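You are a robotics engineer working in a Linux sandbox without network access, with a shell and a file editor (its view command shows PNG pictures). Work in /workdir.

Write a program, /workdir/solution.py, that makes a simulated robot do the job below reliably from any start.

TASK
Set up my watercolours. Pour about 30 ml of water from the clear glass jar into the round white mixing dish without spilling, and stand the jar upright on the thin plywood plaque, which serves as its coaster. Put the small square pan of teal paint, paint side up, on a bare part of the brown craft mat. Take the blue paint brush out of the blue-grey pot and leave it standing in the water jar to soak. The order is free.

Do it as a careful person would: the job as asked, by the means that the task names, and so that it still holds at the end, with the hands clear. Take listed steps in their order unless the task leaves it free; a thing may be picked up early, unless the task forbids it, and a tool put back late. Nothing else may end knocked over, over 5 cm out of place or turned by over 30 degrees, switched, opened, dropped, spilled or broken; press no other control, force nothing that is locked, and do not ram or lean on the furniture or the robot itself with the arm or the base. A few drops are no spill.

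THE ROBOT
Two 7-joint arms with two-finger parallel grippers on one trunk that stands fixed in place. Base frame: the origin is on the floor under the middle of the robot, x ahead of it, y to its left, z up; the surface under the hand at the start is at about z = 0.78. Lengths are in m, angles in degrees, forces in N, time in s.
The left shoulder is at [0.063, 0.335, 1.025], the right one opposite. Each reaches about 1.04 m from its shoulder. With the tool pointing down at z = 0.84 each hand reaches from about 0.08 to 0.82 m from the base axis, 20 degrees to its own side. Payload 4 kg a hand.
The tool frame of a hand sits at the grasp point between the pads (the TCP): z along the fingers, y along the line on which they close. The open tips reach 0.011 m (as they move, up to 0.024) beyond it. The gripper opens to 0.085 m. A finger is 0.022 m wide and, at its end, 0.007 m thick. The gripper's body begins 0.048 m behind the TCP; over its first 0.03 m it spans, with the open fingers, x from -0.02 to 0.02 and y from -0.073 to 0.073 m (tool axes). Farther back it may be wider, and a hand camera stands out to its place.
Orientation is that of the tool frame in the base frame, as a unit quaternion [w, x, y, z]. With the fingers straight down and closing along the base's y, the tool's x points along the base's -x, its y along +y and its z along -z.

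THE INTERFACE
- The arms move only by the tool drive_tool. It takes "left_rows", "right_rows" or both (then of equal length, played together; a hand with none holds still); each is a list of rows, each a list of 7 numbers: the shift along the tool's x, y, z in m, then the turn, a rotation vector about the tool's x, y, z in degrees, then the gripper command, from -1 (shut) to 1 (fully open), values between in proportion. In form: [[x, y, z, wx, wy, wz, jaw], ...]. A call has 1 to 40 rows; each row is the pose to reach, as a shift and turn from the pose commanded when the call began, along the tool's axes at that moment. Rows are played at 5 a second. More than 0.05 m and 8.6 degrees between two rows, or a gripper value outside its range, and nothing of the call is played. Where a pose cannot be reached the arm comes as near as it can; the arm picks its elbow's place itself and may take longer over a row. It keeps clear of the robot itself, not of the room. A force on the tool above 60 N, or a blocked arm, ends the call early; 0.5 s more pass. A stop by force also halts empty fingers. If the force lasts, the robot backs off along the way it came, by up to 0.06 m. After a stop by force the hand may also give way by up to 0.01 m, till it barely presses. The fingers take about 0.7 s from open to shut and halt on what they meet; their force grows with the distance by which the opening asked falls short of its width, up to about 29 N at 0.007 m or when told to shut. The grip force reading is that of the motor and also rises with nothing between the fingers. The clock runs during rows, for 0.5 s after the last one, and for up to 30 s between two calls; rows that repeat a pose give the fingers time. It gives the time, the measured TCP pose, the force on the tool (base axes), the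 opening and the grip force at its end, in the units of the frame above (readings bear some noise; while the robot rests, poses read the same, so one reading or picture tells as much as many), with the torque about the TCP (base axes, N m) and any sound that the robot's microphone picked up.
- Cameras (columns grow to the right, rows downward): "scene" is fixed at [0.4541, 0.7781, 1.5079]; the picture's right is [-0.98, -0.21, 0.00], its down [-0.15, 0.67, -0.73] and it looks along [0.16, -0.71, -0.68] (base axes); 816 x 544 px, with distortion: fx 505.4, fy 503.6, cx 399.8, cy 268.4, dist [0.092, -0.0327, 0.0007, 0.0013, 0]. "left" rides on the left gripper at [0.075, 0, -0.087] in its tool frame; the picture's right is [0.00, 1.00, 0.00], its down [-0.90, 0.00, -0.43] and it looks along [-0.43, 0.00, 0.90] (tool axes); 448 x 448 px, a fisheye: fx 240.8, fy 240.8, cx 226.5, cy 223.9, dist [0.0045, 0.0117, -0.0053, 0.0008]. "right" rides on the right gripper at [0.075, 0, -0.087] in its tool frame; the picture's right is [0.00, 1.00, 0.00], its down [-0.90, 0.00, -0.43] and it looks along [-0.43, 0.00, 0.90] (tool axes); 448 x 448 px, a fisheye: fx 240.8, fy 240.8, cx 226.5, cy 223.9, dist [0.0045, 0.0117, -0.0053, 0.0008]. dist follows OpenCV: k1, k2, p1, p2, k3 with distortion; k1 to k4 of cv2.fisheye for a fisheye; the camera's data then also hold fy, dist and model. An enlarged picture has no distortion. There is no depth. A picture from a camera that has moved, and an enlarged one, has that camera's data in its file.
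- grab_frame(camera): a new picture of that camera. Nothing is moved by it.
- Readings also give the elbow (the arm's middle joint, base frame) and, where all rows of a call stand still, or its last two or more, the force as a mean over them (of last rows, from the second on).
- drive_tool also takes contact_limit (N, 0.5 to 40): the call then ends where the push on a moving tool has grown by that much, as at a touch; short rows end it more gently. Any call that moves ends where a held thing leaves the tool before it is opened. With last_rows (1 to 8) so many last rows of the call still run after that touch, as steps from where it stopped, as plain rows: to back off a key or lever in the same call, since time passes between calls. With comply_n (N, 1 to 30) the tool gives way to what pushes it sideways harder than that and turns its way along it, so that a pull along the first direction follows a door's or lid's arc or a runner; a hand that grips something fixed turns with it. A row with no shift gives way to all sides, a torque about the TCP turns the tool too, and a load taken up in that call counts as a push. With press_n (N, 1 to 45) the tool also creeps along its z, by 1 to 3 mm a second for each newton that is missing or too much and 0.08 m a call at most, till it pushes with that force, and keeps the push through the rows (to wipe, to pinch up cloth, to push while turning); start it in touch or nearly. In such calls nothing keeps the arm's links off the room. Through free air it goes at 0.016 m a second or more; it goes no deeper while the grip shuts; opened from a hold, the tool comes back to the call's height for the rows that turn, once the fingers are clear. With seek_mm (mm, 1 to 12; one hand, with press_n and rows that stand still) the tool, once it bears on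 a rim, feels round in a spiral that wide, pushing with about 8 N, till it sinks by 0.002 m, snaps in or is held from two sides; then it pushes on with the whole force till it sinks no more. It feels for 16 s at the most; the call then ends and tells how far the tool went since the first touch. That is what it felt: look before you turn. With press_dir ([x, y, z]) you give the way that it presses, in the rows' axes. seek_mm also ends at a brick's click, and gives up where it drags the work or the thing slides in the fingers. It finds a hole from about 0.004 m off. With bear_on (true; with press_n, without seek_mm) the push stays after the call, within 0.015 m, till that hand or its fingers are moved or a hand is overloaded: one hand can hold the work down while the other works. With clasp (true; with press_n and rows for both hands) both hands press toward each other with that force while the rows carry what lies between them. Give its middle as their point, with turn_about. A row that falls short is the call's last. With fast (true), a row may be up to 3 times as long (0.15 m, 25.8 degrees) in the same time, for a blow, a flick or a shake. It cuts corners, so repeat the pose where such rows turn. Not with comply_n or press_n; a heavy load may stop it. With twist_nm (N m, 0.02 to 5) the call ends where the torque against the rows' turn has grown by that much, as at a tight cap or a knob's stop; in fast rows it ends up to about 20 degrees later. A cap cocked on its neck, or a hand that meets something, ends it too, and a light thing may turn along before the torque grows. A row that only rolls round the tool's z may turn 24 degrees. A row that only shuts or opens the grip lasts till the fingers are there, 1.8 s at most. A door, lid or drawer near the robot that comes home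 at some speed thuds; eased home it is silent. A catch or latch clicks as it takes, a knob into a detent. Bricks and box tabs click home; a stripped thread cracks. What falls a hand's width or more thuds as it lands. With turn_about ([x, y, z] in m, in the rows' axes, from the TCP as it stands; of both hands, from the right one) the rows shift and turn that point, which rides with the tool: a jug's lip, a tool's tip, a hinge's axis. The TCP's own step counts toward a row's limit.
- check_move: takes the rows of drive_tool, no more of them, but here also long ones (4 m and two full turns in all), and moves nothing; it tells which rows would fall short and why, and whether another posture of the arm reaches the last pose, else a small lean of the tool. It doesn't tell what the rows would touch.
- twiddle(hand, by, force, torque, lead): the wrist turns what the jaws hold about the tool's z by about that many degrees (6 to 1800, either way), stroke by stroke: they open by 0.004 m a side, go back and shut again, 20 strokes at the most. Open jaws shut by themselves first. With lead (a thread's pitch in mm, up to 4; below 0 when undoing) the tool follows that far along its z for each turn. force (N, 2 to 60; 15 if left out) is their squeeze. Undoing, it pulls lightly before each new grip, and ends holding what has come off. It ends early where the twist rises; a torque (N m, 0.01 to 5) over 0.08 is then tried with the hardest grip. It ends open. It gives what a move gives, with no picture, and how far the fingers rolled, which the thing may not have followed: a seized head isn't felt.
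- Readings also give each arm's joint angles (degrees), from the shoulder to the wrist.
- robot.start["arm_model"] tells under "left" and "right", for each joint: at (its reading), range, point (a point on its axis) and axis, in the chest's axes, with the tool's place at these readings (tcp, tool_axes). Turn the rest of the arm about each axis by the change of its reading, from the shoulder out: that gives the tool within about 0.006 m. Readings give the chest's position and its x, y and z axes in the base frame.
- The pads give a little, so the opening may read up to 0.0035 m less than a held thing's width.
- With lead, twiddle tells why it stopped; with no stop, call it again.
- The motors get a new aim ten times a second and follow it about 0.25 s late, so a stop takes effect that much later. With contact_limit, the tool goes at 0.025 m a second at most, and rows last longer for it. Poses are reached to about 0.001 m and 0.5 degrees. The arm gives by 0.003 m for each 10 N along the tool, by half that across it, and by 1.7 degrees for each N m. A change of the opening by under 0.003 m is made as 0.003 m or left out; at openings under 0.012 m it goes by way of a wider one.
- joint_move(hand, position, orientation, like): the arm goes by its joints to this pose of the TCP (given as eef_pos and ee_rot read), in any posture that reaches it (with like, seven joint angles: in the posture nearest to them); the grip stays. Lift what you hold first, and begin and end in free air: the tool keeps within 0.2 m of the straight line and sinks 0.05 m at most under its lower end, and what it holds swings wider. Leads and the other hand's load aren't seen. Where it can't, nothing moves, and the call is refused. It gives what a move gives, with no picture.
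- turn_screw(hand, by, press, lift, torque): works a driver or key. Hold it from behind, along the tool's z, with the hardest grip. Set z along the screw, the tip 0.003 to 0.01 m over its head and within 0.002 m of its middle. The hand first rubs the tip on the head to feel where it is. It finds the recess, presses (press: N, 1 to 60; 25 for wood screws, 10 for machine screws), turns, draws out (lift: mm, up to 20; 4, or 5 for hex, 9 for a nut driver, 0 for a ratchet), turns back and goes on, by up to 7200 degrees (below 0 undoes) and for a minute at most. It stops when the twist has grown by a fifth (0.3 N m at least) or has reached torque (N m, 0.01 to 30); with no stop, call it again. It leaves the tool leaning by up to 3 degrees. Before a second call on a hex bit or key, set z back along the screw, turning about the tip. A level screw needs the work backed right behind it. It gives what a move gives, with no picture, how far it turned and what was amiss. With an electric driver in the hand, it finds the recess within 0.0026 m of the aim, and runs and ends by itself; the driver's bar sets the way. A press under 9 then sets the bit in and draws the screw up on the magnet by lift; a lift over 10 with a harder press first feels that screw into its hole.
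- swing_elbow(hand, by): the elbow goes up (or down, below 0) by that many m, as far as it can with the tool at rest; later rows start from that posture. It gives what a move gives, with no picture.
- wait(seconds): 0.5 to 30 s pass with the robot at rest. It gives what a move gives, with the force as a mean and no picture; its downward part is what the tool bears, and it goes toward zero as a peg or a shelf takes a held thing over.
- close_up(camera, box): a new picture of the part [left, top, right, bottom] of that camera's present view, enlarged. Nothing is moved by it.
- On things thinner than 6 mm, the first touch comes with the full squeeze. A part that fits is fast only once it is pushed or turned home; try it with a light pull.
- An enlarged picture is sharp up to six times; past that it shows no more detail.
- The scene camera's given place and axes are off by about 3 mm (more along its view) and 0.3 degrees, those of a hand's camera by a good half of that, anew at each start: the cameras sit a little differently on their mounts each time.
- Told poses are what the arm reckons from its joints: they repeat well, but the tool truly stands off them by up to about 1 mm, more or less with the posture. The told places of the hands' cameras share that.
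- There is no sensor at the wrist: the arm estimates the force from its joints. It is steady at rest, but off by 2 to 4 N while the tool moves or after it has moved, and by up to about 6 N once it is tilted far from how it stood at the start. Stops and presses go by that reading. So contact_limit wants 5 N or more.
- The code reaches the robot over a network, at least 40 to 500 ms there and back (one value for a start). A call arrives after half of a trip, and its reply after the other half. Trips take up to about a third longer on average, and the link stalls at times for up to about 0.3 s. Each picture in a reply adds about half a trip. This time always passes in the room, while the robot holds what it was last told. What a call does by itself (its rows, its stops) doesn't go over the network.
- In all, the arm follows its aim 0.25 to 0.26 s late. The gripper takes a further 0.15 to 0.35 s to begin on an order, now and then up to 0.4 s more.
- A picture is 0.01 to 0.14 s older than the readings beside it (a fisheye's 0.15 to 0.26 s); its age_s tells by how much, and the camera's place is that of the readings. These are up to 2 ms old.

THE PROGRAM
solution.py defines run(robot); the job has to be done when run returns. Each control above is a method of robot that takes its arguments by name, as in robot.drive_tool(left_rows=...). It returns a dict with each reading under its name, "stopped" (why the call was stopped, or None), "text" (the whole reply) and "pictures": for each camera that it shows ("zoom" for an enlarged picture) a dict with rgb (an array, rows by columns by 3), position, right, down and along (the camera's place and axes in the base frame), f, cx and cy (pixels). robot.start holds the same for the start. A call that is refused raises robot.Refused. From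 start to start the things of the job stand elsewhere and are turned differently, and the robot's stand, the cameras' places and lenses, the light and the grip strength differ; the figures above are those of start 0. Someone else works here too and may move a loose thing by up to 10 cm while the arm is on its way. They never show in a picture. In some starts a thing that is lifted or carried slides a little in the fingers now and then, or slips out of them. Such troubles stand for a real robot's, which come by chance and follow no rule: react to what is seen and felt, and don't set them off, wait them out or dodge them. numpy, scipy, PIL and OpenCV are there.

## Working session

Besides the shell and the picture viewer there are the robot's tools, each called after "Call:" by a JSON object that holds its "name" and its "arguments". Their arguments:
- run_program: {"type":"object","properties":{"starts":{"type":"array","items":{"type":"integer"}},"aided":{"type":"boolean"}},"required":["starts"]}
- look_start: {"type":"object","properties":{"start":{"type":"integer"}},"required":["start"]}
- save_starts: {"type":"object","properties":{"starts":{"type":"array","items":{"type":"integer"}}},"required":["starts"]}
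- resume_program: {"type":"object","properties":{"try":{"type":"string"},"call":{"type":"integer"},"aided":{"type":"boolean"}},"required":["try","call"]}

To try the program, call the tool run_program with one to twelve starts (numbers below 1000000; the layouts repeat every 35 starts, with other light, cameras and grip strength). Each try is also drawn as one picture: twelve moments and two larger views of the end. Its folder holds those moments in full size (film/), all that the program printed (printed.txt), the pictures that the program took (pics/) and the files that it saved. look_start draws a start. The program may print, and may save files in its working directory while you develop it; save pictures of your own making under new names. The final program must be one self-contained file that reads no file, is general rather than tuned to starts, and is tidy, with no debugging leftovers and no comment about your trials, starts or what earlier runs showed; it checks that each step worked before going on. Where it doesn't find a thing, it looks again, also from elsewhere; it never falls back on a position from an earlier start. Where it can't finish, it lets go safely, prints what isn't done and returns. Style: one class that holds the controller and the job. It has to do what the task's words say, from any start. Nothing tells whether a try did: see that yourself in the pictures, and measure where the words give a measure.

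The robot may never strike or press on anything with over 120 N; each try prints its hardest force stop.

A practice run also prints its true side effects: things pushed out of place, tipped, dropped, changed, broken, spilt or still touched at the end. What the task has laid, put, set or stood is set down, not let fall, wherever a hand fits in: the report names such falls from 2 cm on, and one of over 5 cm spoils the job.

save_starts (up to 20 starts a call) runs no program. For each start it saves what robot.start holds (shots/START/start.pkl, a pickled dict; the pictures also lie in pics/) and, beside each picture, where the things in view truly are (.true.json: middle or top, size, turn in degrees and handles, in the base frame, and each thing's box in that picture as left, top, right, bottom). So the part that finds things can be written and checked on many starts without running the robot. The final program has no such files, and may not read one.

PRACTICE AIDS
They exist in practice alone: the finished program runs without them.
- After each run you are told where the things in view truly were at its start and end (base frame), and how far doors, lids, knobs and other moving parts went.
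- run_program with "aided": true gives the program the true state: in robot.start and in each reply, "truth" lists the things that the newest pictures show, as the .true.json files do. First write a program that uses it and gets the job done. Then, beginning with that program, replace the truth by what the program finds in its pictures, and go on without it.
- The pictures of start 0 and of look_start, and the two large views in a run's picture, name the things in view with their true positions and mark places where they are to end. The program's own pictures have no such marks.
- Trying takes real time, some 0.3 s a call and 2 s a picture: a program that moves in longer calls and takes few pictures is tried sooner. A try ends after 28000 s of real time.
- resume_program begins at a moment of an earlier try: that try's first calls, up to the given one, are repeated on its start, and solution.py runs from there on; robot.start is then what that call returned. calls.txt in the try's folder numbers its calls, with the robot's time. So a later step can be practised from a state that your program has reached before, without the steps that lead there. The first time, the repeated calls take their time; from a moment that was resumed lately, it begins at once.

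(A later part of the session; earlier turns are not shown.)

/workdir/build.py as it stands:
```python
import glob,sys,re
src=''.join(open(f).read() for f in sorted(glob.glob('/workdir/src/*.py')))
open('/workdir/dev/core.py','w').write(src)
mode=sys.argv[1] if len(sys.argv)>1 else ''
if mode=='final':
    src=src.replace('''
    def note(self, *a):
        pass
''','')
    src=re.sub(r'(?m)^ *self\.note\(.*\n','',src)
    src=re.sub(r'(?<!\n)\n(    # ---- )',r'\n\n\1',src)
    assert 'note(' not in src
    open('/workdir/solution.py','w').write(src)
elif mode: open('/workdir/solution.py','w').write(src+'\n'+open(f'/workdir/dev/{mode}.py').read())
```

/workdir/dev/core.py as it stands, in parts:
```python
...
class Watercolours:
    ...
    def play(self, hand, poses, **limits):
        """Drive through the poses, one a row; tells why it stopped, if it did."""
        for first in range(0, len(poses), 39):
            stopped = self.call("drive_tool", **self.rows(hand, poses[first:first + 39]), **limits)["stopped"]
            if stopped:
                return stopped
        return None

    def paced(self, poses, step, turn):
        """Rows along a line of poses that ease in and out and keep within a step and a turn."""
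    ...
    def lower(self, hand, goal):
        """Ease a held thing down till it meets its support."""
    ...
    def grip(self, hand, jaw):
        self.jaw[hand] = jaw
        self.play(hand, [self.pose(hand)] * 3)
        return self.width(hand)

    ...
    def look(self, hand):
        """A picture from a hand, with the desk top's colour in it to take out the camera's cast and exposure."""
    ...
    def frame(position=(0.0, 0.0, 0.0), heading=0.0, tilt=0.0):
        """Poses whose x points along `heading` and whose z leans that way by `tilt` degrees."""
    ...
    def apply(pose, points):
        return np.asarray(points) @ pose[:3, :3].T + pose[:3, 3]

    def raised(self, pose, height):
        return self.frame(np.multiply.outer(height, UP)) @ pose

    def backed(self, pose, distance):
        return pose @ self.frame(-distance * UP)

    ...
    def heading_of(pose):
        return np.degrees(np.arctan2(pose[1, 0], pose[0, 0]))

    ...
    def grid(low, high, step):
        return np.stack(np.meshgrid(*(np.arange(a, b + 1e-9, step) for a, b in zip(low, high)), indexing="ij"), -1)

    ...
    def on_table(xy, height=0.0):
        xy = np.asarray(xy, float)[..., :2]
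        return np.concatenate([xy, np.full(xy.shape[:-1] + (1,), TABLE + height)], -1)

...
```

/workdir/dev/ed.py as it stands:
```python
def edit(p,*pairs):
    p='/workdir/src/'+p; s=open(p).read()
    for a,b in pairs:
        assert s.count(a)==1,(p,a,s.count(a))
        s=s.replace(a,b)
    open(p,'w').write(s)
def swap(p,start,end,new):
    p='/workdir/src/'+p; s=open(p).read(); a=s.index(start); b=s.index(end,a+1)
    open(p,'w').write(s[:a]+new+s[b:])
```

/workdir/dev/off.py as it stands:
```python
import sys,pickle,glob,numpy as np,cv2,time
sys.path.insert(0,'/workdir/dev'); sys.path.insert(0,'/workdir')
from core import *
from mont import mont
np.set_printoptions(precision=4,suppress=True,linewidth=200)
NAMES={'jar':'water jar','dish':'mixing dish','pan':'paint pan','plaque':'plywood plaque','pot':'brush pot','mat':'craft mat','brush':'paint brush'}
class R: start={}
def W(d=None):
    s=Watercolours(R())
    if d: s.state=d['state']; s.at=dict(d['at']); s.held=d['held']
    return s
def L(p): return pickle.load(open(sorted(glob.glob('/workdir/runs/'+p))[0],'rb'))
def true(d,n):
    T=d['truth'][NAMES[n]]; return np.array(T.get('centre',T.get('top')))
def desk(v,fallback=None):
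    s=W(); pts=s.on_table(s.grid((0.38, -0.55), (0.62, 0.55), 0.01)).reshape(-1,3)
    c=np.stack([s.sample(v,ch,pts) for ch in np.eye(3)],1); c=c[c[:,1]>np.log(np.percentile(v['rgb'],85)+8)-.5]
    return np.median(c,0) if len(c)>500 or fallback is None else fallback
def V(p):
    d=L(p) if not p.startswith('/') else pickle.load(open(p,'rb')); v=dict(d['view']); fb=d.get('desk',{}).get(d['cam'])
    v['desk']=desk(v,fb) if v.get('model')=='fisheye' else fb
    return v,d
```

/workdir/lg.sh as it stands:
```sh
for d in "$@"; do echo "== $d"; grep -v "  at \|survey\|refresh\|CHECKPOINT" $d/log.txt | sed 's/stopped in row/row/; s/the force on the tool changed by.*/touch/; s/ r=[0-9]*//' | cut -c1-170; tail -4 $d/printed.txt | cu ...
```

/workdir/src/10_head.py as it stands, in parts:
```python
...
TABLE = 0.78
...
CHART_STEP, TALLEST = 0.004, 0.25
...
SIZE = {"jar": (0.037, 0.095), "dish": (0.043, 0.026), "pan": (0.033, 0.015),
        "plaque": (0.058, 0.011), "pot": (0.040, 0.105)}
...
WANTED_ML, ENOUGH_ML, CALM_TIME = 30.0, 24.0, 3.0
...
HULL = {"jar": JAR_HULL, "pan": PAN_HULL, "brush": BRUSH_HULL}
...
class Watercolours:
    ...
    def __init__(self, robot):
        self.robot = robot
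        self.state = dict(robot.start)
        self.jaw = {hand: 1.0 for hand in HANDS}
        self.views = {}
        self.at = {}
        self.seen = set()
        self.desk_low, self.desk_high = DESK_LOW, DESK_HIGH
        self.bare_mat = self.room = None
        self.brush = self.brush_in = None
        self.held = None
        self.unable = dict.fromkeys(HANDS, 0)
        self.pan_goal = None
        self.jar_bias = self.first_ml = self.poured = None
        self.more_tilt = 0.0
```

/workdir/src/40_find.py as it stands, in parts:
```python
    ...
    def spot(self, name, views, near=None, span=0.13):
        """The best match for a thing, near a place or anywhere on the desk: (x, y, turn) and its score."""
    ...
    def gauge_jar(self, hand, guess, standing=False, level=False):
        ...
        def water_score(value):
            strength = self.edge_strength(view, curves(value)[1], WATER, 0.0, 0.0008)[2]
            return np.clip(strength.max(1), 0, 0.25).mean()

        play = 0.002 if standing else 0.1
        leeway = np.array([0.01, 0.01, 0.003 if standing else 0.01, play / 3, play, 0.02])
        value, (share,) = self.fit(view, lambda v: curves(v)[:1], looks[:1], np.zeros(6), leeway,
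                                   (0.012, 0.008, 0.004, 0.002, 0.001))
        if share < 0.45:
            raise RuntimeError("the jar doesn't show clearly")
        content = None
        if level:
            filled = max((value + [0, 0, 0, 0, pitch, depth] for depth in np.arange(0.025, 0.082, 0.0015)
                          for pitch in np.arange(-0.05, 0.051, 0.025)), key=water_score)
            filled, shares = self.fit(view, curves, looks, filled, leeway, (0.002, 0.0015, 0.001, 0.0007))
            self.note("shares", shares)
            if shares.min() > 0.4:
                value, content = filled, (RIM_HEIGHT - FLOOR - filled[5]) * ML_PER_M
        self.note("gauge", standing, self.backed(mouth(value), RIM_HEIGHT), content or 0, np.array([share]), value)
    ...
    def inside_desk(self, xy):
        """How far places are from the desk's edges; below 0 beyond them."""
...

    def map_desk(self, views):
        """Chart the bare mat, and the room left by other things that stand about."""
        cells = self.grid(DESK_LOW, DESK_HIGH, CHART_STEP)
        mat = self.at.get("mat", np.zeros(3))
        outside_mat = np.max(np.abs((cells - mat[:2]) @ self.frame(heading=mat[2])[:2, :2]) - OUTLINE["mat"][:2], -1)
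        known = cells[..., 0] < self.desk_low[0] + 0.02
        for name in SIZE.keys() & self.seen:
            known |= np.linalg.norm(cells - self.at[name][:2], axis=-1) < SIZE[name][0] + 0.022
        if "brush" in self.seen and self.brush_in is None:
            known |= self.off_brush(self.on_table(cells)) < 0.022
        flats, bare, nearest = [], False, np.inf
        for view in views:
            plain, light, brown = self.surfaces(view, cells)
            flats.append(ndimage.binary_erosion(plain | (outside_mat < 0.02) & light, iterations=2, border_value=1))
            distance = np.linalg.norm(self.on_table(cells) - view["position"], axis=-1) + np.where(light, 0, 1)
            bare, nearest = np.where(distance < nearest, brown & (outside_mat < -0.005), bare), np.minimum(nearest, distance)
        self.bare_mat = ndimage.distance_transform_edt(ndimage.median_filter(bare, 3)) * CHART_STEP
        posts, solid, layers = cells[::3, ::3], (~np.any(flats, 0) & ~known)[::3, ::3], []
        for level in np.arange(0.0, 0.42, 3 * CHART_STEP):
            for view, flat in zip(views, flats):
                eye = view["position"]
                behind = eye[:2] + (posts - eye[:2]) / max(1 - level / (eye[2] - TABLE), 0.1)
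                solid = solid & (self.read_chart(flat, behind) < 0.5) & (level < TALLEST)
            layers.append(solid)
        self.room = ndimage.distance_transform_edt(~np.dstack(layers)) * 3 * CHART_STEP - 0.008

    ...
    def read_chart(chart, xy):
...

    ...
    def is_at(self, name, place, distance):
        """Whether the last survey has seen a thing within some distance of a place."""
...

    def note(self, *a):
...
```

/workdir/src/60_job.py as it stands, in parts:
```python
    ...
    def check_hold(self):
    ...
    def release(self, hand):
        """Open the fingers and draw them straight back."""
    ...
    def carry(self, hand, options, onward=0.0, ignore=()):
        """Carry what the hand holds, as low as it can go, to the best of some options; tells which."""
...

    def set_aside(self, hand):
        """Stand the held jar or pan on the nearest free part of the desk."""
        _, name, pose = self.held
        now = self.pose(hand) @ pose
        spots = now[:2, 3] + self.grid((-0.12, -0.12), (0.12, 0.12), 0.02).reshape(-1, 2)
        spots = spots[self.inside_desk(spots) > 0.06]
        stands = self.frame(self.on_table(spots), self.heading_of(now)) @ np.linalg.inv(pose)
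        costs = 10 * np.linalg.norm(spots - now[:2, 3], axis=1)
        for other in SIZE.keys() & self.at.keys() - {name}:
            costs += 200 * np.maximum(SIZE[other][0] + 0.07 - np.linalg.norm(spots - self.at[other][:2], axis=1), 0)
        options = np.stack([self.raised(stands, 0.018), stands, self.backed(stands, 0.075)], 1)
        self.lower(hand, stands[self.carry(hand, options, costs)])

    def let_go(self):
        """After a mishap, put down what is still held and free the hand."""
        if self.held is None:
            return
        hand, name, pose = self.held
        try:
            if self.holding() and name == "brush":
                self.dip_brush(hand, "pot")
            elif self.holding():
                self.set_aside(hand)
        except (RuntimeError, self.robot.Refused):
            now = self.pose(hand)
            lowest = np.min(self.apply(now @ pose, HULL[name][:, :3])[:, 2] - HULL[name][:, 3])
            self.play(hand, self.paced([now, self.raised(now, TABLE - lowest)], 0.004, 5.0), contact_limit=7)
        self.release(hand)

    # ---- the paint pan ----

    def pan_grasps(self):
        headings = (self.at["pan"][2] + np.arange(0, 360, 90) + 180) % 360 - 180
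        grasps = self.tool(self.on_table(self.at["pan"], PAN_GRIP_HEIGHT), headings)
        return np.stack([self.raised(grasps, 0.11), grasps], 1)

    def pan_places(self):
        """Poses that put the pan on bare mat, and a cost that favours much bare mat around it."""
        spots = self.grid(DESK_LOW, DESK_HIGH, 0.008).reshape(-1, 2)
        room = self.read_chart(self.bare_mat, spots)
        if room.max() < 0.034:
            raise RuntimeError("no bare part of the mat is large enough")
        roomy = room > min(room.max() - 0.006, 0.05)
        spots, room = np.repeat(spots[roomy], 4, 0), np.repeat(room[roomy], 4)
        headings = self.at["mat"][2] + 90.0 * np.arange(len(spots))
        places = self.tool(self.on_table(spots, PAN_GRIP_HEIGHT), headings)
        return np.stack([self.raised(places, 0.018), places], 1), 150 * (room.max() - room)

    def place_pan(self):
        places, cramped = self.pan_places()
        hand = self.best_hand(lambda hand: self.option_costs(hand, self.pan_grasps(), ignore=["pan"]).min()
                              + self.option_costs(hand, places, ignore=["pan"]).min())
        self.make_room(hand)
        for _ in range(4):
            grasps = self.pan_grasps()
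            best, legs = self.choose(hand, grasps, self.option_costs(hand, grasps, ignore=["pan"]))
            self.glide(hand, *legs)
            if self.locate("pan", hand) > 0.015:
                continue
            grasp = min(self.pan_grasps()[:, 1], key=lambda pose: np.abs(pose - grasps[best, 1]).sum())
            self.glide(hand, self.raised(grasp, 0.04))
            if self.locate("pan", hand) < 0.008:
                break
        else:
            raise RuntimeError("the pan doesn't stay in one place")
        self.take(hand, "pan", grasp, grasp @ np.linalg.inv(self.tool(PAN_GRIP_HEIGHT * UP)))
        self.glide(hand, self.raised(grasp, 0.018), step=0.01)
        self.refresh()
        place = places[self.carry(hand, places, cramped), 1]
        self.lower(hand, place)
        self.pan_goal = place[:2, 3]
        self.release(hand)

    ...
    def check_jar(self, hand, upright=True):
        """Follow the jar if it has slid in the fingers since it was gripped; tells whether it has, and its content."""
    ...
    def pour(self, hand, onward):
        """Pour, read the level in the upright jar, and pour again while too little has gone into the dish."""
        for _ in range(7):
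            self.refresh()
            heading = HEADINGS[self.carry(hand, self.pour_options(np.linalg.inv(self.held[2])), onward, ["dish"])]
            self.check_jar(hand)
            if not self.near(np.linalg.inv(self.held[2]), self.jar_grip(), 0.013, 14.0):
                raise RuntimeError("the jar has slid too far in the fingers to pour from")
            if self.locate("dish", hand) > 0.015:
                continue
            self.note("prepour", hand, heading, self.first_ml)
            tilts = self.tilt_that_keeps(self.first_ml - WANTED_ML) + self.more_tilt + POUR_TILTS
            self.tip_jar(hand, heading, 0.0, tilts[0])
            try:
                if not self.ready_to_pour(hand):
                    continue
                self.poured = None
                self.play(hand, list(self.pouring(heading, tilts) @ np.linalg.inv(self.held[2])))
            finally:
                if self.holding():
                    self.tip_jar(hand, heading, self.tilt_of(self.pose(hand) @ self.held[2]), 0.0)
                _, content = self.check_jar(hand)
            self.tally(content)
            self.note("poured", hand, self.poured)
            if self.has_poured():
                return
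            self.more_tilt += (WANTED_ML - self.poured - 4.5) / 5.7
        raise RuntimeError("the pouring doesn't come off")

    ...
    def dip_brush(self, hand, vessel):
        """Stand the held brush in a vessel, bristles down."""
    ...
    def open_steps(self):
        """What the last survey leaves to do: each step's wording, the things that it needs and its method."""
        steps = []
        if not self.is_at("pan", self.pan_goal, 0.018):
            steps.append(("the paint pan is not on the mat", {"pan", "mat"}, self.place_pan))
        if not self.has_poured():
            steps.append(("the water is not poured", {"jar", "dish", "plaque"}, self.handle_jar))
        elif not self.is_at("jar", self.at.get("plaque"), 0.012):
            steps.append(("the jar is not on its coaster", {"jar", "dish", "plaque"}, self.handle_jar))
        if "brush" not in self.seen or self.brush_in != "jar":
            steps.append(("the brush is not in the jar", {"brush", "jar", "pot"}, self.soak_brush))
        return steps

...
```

View /tmp/m.jpg

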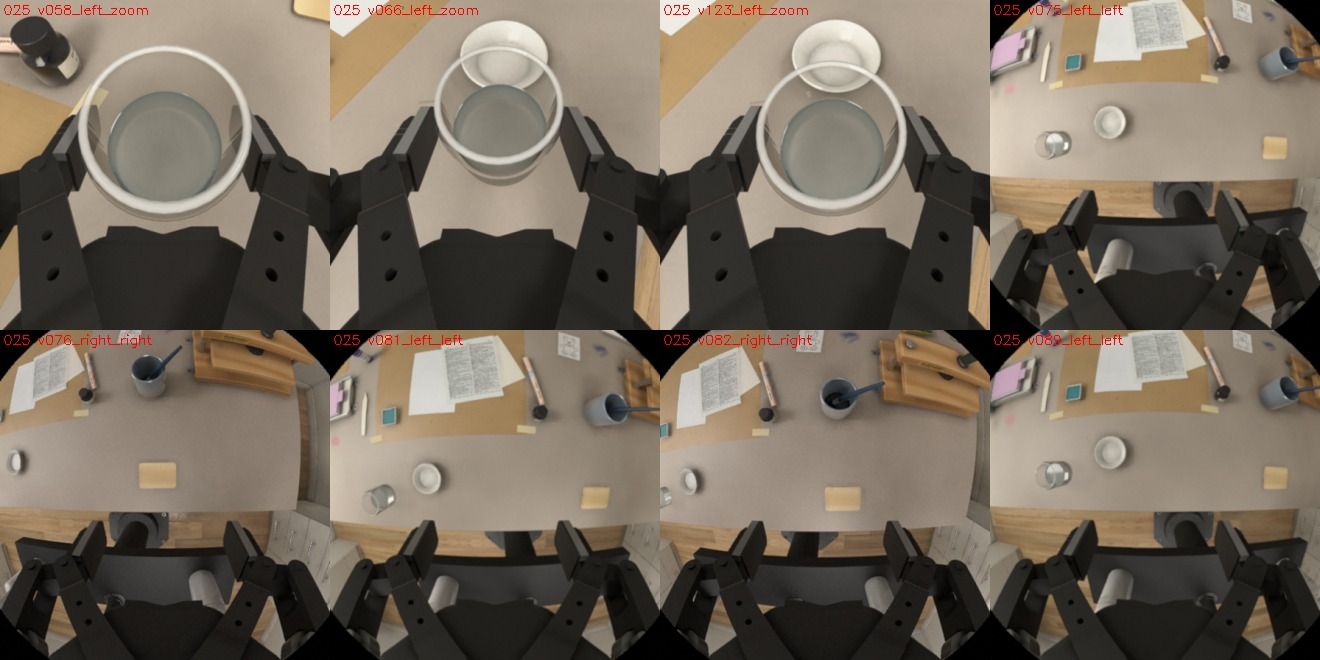

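```bash
cd /workdir; cat runs/025_start90/log.txt | grep -v "survey [dmj]\|survey p[lo]\|refresh\|CHECKP\|brush [jp]\|shares" | sed 's/ r=[0-9]*//; s/ F \[.*\]//; s/\] -\?[0-9]* \[.*\]/]/' | cut -c1-130 | sed -n '1,/step handle_jar/p' | grep -v "near pan\|TROUBLE the left" | head -50; grep -h "gauge False" runs/02[045]*/log.txt | sed 's/.*tilt \([0-9.]*\) .*\[\([0-9.]*\).*/\2 \1/' | sort -n | head -14 | tr '\n' ';'; echo;  grep -h "gauge True" runs/02[045]*/log.txt | sed 's/.*tilt \([0-9.]*\) .*\[\([0-9.]*\).*/\2/' | sort -n | head -8 | tr '\n' ';'; echo; cat runs/025_start98/log.txt | grep "gauge False\|ready\|TROUB\|lowered" | sed 's/ r=[0-9]*//' | head -8
```

```text
[5 t=18] survey pan [2. 4.] 0.86
[9 t=18] step place_pan
[11 t=30] choose left 0 5.427 0.0 True
[12 t=35]   at left [0.3028 0.3243 0.9144] 0.0851
[13 t=35] locate pan [0.6 3.3] 0.94
[14 t=37]   at left [0.3028 0.3236 0.8443] 0.0851
[15 t=37] locate pan [0.1 3. ] 1.0
[16 t=40]   at left [0.3025 0.3238 0.8038] 0.0851
[18 t=44]   at left [0.3018 0.3231 0.8217] 0.05
[21 t=44] choose left 23 1.306 0.025 True
[22 t=50] STOP drive_tool stopped in row 21 (left hand): the held thing left the tool; the commanded pose is now the measured one
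[22 t=50]   at left [0.6546 0.4915 0.822 ] 0.0347
[24 t=54]   at left [0.6545 0.492  0.8969] 0.0683
[29 t=64] survey pan [1.4 5.5] 0.9
[33 t=64] step place_pan
[35 t=72] choose left 0 0.131 0.0 True
[36 t=78]   at left [0.6054 0.4686 0.9139] 0.0851
[37 t=78] locate pan [0.1 5.2] 1.0
[38 t=80]   at left [0.6059 0.4663 0.8439] 0.0851
[39 t=80] locate pan [-0.4  4.6] 1.0
[40 t=83]   at left [0.6052 0.4678 0.8037] 0.0851
[42 t=87]   at left [0.6043 0.467  0.8223] 0.05
[45 t=87] choose left 27 1.981 0.0 True
[46 t=90] STOP drive_tool stopped in row 8 (left hand): the held thing left the tool; the commanded pose is now the measured one
[46 t=90]   at left [0.7033 0.4994 0.8212] 0.022
[48 t=94]   at left [0.7034 0.4994 0.8968] 0.0683
[53 t=106] survey pan [2.2 5.4] 0.9
[57 t=106] step place_pan
[59 t=114] choose left 0 0.481 0.0 True
[60 t=119]   at left [0.6723 0.4961 0.9155] 0.0851
[61 t=119] locate pan [-0.3  4.9] 1.0
[62 t=121]   at left [0.669  0.4946 0.8444] 0.0851
[63 t=121] locate pan [-0.2  4.1] 1.0
[64 t=124]   at left [0.6683 0.4953 0.8037] 0.0851
[66 t=128]   at left [0.6688 0.4947 0.8221] 0.05
[69 t=128] choose left 3 6.653 0.0 True
[70 t=133] STOP drive_tool stopped in row 15 (left hand): the held thing left the tool; the commanded pose is now the measured one
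[70 t=133]   at left [0.7597 0.4914 0.822 ] 0.0392
[72 t=138]   at left [0.7573 0.491  0.8917] 0.0675
[77 t=149] survey pan [1.7 4.4] 0.91
[81 t=149] step place_pan
[83 t=157]   cm left hand would fall short: row 6, 7 (row 6: joint 4 at its end (1 is at the shoulder); short by 0.014 m and 1.0 d
[83 t=157] choose left 0 9.273 0.0 False
[84 t=157]   cm left hand would fall short: row 6, 7 (row 6: joint 4 at its end (1 is at the shoulder); short by 0.014 m and 2.0 d
[84 t=157] choose left 1 10.661 0.0 False
[85 t=157]   cm left hand would fall short: row 6, 7 (row 6: joint 4 at its end (1 is at the shoulder); short by 0.013 m and 2.0 d
[85 t=157] choose left 3 11.707 0.0 False
[85 t=157] TROUBLE no clear way for the left hand
[88 t=162] survey pan [1.7 4.4] 0.91
[92 t=162] step place_pan
0.49 50.1;0.61 53.9;0.62 49.7;0.65 1.4;0.71 1.7;0.71 54.8;0.75 56.0;0.75 58.7;0.75 59.2;0.76 0.7;0.76 1.0;0.76 1.2;0.76 55.5;0.77 1.8;
0.3;0.35;0.35;0.35;0.48;0.64;0.65;0.82;
[32 t=65]   lowered 0.6 F [0.3, 1.3, 2.0]
[58 t=110] gauge False [-0.6 -2.6 -3.2] tilt 0.8 0 ml 140.0 [1.]
[66 t=125] gauge False [-1.4 -2.1 -2.5] tilt 0.2 0 ml 141.8 [1.]
[66 t=125] ready [  9.   -0.3 -23.3] [-0.5  0.6 -0. ]
[66 t=125] TROUBLE the jar has slid too far in the fingers to pour from
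[71 t=135]   lowered -0.2 F [2.3, 0.6, -4.4]
[97 t=184] gauge False [-1.  -2.8 -3.6] tilt 1.0 0 ml 138.3 [0.97]
[105 t=195] gauge False [-1.4 -3.  -3. ] tilt 0.6 0 ml 137.8 [1.]
```

```bash
cd /workdir; cat > /tmp/p.py <<'EOF'
from ed import *
edit('10_head.py',
('''        self.bare_mat = self.room = None
''','''        self.bare_mat, self.room = np.zeros((1, 1)), None
'''),
('''        self.pan_goal = None
''',''))
edit('40_find.py',
('''        if share < 0.45:
            raise RuntimeError("the jar doesn't show clearly")
        content''','''        if share < 0.45 or np.abs(value[3:5]).max() > 0.35:
            raise RuntimeError("the jar doesn't show clearly")
        content'''),
('''        self.bare_mat = ndimage.distance_transform_edt(ndimage.median_filter(bare, 3)) * CHART_STEP
''','''        self.bare_mat = np.maximum(self.bare_mat, ndimage.distance_transform_edt(ndimage.median_filter(bare, 3)) * CHART_STEP)
'''),
('''        """Chart the bare mat, and the room left by other things that stand about."""
''','''        """Chart how much bare mat has been seen around each place, and the room left by things that stand about."""
'''))
swap('60_job.py','''    def set_aside(self, hand):''','''    # ---- the paint pan''','''    def set_aside(self, hand):
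        """Stand the held jar or pan on the nearest free part of the desk, unless it has slid down onto the desk."""
        _, name, pose = self.held
        now = self.pose(hand) @ pose
        if name == "jar":
            place, score = self.spot("jar", [self.look(hand)], now[:2, 3], 0.05)
            self.note("near", "jar", place, score)
            if score > 0.85:
                self.lower(hand, self.pose(hand))
                return
        spots = now[:2, 3] + self.grid((-0.12, -0.12), (0.12, 0.12), 0.02).reshape(-1, 2)
        spots = spots[self.inside_desk(spots) > 0.06]
        stands = self.frame(self.on_table(spots), self.heading_of(now)) @ np.linalg.inv(pose)
        costs = 10 * np.linalg.norm(spots - now[:2, 3], axis=1)
        for other in SIZE.keys() & self.at.keys() - {name}:
            costs += 200 * np.maximum(SIZE[other][0] + 0.07 - np.linalg.norm(spots - self.at[other][:2], axis=1), 0)
        options = np.stack([self.raised(stands, 0.018), stands, self.backed(stands, 0.075)], 1)
        self.lower(hand, stands[self.carry(hand, options, costs)])

    def let_go(self):
        """After a mishap, put down what is still held and free the hand; empty fingers rise before they open."""
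        if self.held is None:
            return
        hand, name, pose = self.held
        try:
            self.check_hold()
            if name == "brush":
                self.dip_brush(hand, "pot")
            else:
                self.set_aside(hand)
        except (RuntimeError, self.robot.Refused):
            empty, now = self.grip(hand, -1.0) < 0.003, self.pose(hand)
            lowest = np.min(self.apply(now @ pose, HULL[name][:, :3])[:, 2] - HULL[name][:, 3])
            self.play(hand, self.paced([now, self.raised(now, 0.06 if empty else TABLE - lowest)], 0.004, 5.0),
                      contact_limit=7)
        self.release(hand)

''')
edit('60_job.py',
('''        place = places[self.carry(hand, places, cramped), 1]
        self.lower(hand, place)
        self.pan_goal = place[:2, 3]
''','''        self.lower(hand, places[self.carry(hand, places, cramped), 1])
'''),
('''        if not self.is_at("pan", self.pan_goal, 0.018):
''','''        if "pan" not in self.seen or self.read_chart(self.bare_mat, self.at["pan"][None])[0] < 0.031:
'''),
('room.max() < 0.034','room.max() < 0.036'),
('''                _, content = self.check_jar(hand)
            self.tally''','''                slid, content = self.check_jar(hand)
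            self.tally'''),
('''            self.more_tilt += (WANTED_ML - self.poured - 4.5) / 5.7
''','''            shortfall = 0.0 if slid else WANTED_ML - self.poured
            self.more_tilt += (shortfall - REPEAT_GAIN * self.poured) / ML_PER_DEGREE
'''))
edit('10_head.py',
('''+ 0.7

''','''+ 0.7
# What a degree more of tilt yields, and the share by which the same pour done again adds to it.
ML_PER_DEGREE, REPEAT_GAIN = 5.7, 0.2

'''))
EOF
./py /tmp/p.py; python3 build.py; cat > /tmp/e3.py <<'EOF'
from off import *
import re,os
# standing test on held-jar fisheye pictures
out=[]
for r in sorted(glob.glob('/workdir/runs/02[05]*')):
    for f in sorted(glob.glob(r+'/v*_left_left.pkl')+glob.glob(r+'/v*_right_right.pkl')):
        v,d=V(f)
        if not d['held'] or d['held'][1]!='jar' or d['held'][0]!=d['cam']: continue
        s=W(d); now=s.pose(d['cam'])@d['held'][2]; T=d['truth']['water jar']
        if T['tilt']>20: continue
        p,sc=s.spot('jar',[v],now[:2,3],.05); out.append((round((T['centre'][2]-.8275)*1000),round(float(sc),2)))
out.sort(); 
import collections
D=collections.defaultdict(list)
for h,sc in out: D[h].append(sc)
for h in D: print(h,len(D[h]),min(D[h]),max(D[h]))
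EOF
./py /tmp/e3.py
```

```text
-1 1 1.0 1.0
0 2 0.99 1.0
3 1 0.67 0.67
4 1 1.0 1.0
10 1 0.51 0.51
11 1 0.65 0.65
14 1 0.46 0.46
16 7 0.43 0.51
17 12 0.42 0.53
18 4 0.39 0.49
19 11 0.41 0.49
20 25 0.39 0.5
21 11 0.4 0.47
22 2 0.43 0.44
23 1 0.39 0.39
24 9 0.39 0.48
26 1 0.39 0.39
```

```bash
cd /workdir && ls && wc -l src/*.py && cat build.py && cat src/10_head.py src/20_robot.py
```

```text
build.py
dev
lg.sh
lst.py
mont.py
pics
pv.sh
py
runs
shots
solution.py
src
start0
vw.py
   99 src/10_head.py
  119 src/20_robot.py
   89 src/30_geom.py
  323 src/40_find.py
   95 src/50_plan.py
  444 src/60_job.py
 1169 total
import glob,sys,re
src=''.join(open(f).read() for f in sorted(glob.glob('/workdir/src/*.py')))
open('/workdir/dev/core.py','w').write(src)
mode=sys.argv[1] if len(sys.argv)>1 else ''
if mode=='final':
    src=src.replace('''
    def note(self, *a):
        pass
''','')
    src=re.sub(r'(?m)^ *self\.note\(.*\n','',src)
    src=re.sub(r'(?<!\n)\n(    # ---- )',r'\n\n\1',src)
    assert 'note(' not in src
    open('/workdir/solution.py','w').write(src)
elif mode: open('/workdir/solution.py','w').write(src+'\n'+open(f'/workdir/dev/{mode}.py').read())
"""Set up the watercolours: paint pan on the mat, water in the dish, jar on its coaster, brush in the jar."""
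import collections

import cv2
import numpy as np
from scipy import ndimage
from scipy.spatial.transform import Rotation

HANDS = ("left", "right")
SIDE = {"left": 1.0, "right": -1.0}
OTHER = {"left": "right", "right": "left"}
UP = np.array([0.0, 0.0, 1.0])
TABLE = 0.78
DESK_LOW, DESK_HIGH = np.array([0.20, -0.70]), np.array([1.04, 0.70])
CHART_STEP, TALLEST = 0.004, 0.25
HEADINGS = np.arange(-130.0, 131.0, 5.0)

# The arm, and its hand as spheres in the tool frame.
UPPER_ARM, FOREARM, HAND_LENGTH = 0.421, 0.314, 0.31
ELBOW_UP = [10.0, -10.0, 0.0, 90.0, 0.0, 80.0, 0.0]
CAMERA_PLACE = np.array([0.075, 0.0, -0.087])
CAMERA_AXES = {"right": [0.0, 1.0, 0.0], "down": [-0.903, 0.0, -0.43], "along": [-0.43, 0.0, 0.903]}
HAND_HULL = np.array(
    [(0, side * y, z, r) for side in (-1, 1)
     for y, z, r in ((0.047, 0.002, 0.012), (0.050, -0.018, 0.014), (0.055, -0.040, 0.021), (0.048, -0.065, 0.025))]
    + [(0, 0, z, 0.046) for z in (-0.10, -0.15, -0.20, -0.25, -0.31)]
    + [(0.083, 0, -0.097, 0.026), (0.06, 0, -0.16, 0.04), (-0.045, 0, -0.11, 0.03)])

# Weights on log red, green and blue.
LIGHT = (0.0, 0.0, 1.0)
GREEN = (0.0, 1.0, 0.0)
RED = (1.0, -1.0, 0.0)
YELLOW = (0.0, 1.0, -1.0)
TEAL = (-1.0, 0.5, 0.5)
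BLUE = (-1.0, 0.0, 1.0)
WATER = (-1.5, 0.0, 0.5)
GRIPPER_DARK = -0.8

# Radius and height of an upright cylinder around each loose thing.
SIZE = {"jar": (0.037, 0.095), "dish": (0.043, 0.026), "pan": (0.033, 0.015),
        "plaque": (0.058, 0.011), "pot": (0.040, 0.105)}
# The outline by which a thing is known: half length, half width, corner radius, height, colour, contrast.
OUTLINE = {"jar": (0.0324, 0.0324, 0.0324, 0.095, LIGHT, 0.04),
           "dish": (0.0427, 0.0427, 0.0427, 0.025, LIGHT, 0.08),
           "pan": (0.0205, 0.0205, 0.002, 0.013, TEAL, 0.15),
           "plaque": (0.050, 0.035, 0.008, 0.003, YELLOW, 0.04),
           "pot": (0.039, 0.039, 0.039, 0.104, BLUE, 0.06),
           "mat": (0.230, 0.190, 0.002, 0.0, YELLOW, 0.03),
           "brush": (0.075, 0.006, 0.005, 0.006, BLUE, 0.1)}
GOOD_MATCH = {"jar": 0.55, "dish": 0.62, "pan": 0.55, "plaque": 0.62, "pot": 0.46, "mat": 0.4, "brush": 0.35}
COVERED_MATCH = 0.42

# The jar, and how it is held and poured from.
RIM_RADIUS, RIM_HEIGHT, RIM_HALF_WIDTH = 0.0324, 0.095, 0.0015
BORE, FLOOR, SHOULDER, MOUTH = 0.034, 0.006, 0.082, 0.031
ML_PER_M = np.pi * BORE ** 2 * 1e6
JAR_HULL = np.array([(0.03 * np.cos(a), 0.03 * np.sin(a), 0.008, 0.008) for a in np.arange(12) * np.pi / 6]
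                    + [(0, 0, 0.037, 0.037), (0, 0, 0.07, 0.037)])
JAR_LEAN, JAR_GRIP_HEIGHT = 55.0, 0.068
WANTED_ML, ENOUGH_ML, CALM_TIME = 30.0, 24.0, 3.0
LIP_BEYOND, HEEL_HEIGHT, HEAD = 0.006, 0.021, 0.0015
# Tilts, row by row, about the one that would leave the right amount in the jar at rest. The pour is brisk and
# is cut off sharply, since a trickle runs down the outside of the glass.
POUR_TILTS = np.array([-12, -10, -7, -4, -1, 1, 2, 2, 2, -2, -8, -14, -18, -20, -20]) + 0.7
# What a degree more of tilt yields, and the share by which the same pour done again adds to it.
ML_PER_DEGREE, REPEAT_GAIN = 5.7, 0.2

PLAQUE_TOP, PAN_GRIP_HEIGHT = 0.004, 0.024
PAN_HULL = np.array([(x, y, 0.008, 0.008) for x in (-0.019, 0, 0.019) for y in (-0.019, 0, 0.019)])

# The brush's frame has its origin at the tip of the bristles and its z along the handle.
BRUSH_LENGTH, BRUSH_FERRULE, BRUSH_GRIP = 0.2, 0.05, 0.162
BRUSH_HULL = np.array([(0, 0, z, 0.008) for z in np.arange(0.008, 0.2, 0.024)])
# A brush at rest in a vessel: how far its tip is from the axis, the tip's height, and its tilt.
BRUSH_REST = {"pot": (0.018, 0.010, 26.0), "jar": (0.029, 0.012, 31.0)}

# Of each thing that is carried: its spheres, the openings at which the fingers hold it, and the jaw that clears it.
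HULL = {"jar": JAR_HULL, "pan": PAN_HULL, "brush": BRUSH_HULL}
CLEAR_JAW = {"jar": 1.0, "pan": 0.6, "brush": 0.3}
HOLDING = {"jar": (0.068, 0.078), "pan": (0.044, 0.054), "brush": (0.004, 0.017)}


class Watercolours:
    """Finds the things with the hand cameras, plans the arms' ways and does the job."""

    def __init__(self, robot):
        self.robot = robot
        self.state = dict(robot.start)
        self.jaw = {hand: 1.0 for hand in HANDS}
        self.views = {}
        self.at = {}
        self.seen = set()
        self.desk_low, self.desk_high = DESK_LOW, DESK_HIGH
        self.bare_mat, self.room = np.zeros((1, 1)), None
        self.brush = self.brush_in = None
        self.held = None
        self.unable = dict.fromkeys(HANDS, 0)
        self.jar_bias = self.first_ml = self.poured = None
        self.more_tilt = 0.0
    # ---- the robot ----

    def call(self, control, **arguments):
        reply = getattr(self.robot, control)(**arguments)
        self.state.update(reply)
        return reply

    def pose(self, hand):
        w, x, y, z = self.state[f"{hand}_ee_rot"]
        pose = self.frame(self.state[f"{hand}_eef_pos"])
        pose[:3, :3] = Rotation.from_quat([x, y, z, w]).as_matrix()
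        return pose

    def width(self, hand):
        return self.state[f"{hand}_gripper_width"]

    def rows(self, hand, poses):
        steps = np.linalg.inv(self.pose(hand)) @ np.asarray(poses)
        turns = Rotation.from_matrix(steps[:, :3, :3]).as_rotvec(degrees=True)
        return {f"{hand}_rows": np.column_stack([steps[:, :3, 3], turns, np.full(len(steps), self.jaw[hand])]).tolist()}

    def can_reach(self, hand, poses):
        reply = self.robot.check_move(**self.rows(hand, poses))
        return "fall short" not in reply["text"]

    def play(self, hand, poses, **limits):
        """Drive through the poses, one a row; tells why it stopped, if it did."""
        for first in range(0, len(poses), 39):
            stopped = self.call("drive_tool", **self.rows(hand, poses[first:first + 39]), **limits)["stopped"]
            if stopped:
                return stopped
        return None

    def paced(self, poses, step, turn):
        """Rows along a line of poses that ease in and out and keep within a step and a turn."""
        poses = np.asarray(poses)
        shifts = np.diff(poses[:, :3, 3], axis=0)
        turns = Rotation.from_matrix(np.swapaxes(poses[:-1, :3, :3], 1, 2) @ poses[1:, :3, :3]).as_rotvec()
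        lengths = np.maximum(np.linalg.norm(shifts, axis=1) / step, np.degrees(np.linalg.norm(turns, axis=1)) / turn)
        run = np.r_[0, np.cumsum(lengths + 1e-9)]
        count = int(np.ceil(run[-1])) + 3
        speed = np.minimum(1, np.minimum(np.arange(count), np.arange(count)[::-1]) * 0.25 + 0.25)
        at = np.interp(np.cumsum(speed) / speed.sum() * run[-1], run, np.arange(len(poses)))
        index = np.minimum(at.astype(int), len(turns) - 1)
        share = (at - index)[:, None]
        rows = poses[index]
        rows[:, :3, 3] += share * shifts[index]
        rows[:, :3, :3] = rows[:, :3, :3] @ Rotation.from_rotvec(share * turns[index]).as_matrix()
        return list(rows)

    def glide(self, hand, *legs, step=0.04, turn=7.0, **limits):
        """Move along legs (a pose, or a line of poses) and check that the hand got there."""
        rows = [self.pose(hand)]
        for leg in legs:
            rows += self.paced([rows[-1], *np.reshape(leg, (-1, 4, 4))], step, turn)
        stopped = self.play(hand, rows[1:], **limits)
        if stopped:
            raise RuntimeError(f"the {hand} hand was stopped: {stopped}")
        if not self.near(self.pose(hand), rows[-1], 0.006, 3.0):
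            raise RuntimeError(f"the {hand} hand fell short of its aim")

    def lower(self, hand, goal):
        """Ease a held thing down till it meets its support."""
        def above():
            return self.pose(hand)[2, 3] - goal[2, 3]

        heights = np.r_[np.arange(0.06, 0.008, -0.003), np.arange(0.007, -0.009, -0.001)] - 0.0005
        self.glide(hand, self.raised(goal, above()), step=0.008)
        for _ in range(5):
            before = above()
            if not self.play(hand, self.raised(goal, heights[heights < before - 0.0005]), contact_limit=7):
                break
            if above() < 0.003 or before - above() < 0.001:
                return
        raise RuntimeError(f"nothing bears the {self.held[1]}")

    def grip(self, hand, jaw):
        self.jaw[hand] = jaw
        self.play(hand, [self.pose(hand)] * 3)
        return self.width(hand)

    def jump(self, hand, pose):
        """Bring an empty hand to a pose high over the desk, with the elbow up."""
        now, self.jaw[hand] = self.pose(hand), 1.0
        if self.near(now, pose, 0.004, 2.0):
            return
        if now[2, 3] < TABLE + 0.29:
            self.play(hand, self.paced([now, self.raised(now, TABLE + 0.3 - now[2, 3])], 0.045, 8.0))
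        x, y, z, w = Rotation.from_matrix(pose[:3, :3]).as_quat().tolist()
        try:
            self.call("joint_move", hand=hand, position=pose[:3, 3].tolist(), orientation=[w, x, y, z], like=ELBOW_UP)
        except self.robot.Refused:
            self.glide(hand, pose)

    def make_room(self, hand):
        """Take the other hand aside, to where its camera overlooks the work."""
        side = -SIDE[hand]
        self.jump(OTHER[hand], self.tool((0.42, 0.48 * side, TABLE + 0.44), -50.0 * side, 35.0))

    def look(self, hand):
        """A picture from a hand, with the desk top's colour in it to take out the camera's cast and exposure."""
        view = dict(self.call("grab_frame", camera=hand)["pictures"][hand])
        points = self.on_table(self.grid((0.38, -0.55), (0.62, 0.55), 0.01)).reshape(-1, 3)
        colours = np.stack([self.sample(view, channel, points) for channel in np.eye(3)], 1)
        colours = colours[colours[:, 1] > np.log(np.percentile(view["rgb"], 85) + 8) - 0.5]
        view["desk"] = np.median(colours, 0) if len(colours) > 500 or hand not in self.views else self.views[hand]["desk"]
        self.views[hand] = view
        return view

    def zoom(self, hand, centre, radius):
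        """An enlarged picture of a ball of space."""
        pose, last = self.pose(hand), self.views[hand]
        view = {**last, "position": self.apply(pose, CAMERA_PLACE),
                **{axis: pose[:3, :3] @ direction for axis, direction in CAMERA_AXES.items()}}
        half = view["f"] * np.arctan(radius / np.linalg.norm(centre - view["position"]))
        size = np.array(last["rgb"].shape[1::-1])
        middle = np.clip(self.project(view, centre), 10, size - 10)
        box = np.r_[np.maximum(middle - half, 0), np.minimum(middle + half, size)]
        return {**self.call("close_up", camera=hand, box=box.tolist())["pictures"]["zoom"], "desk": last["desk"]}
```

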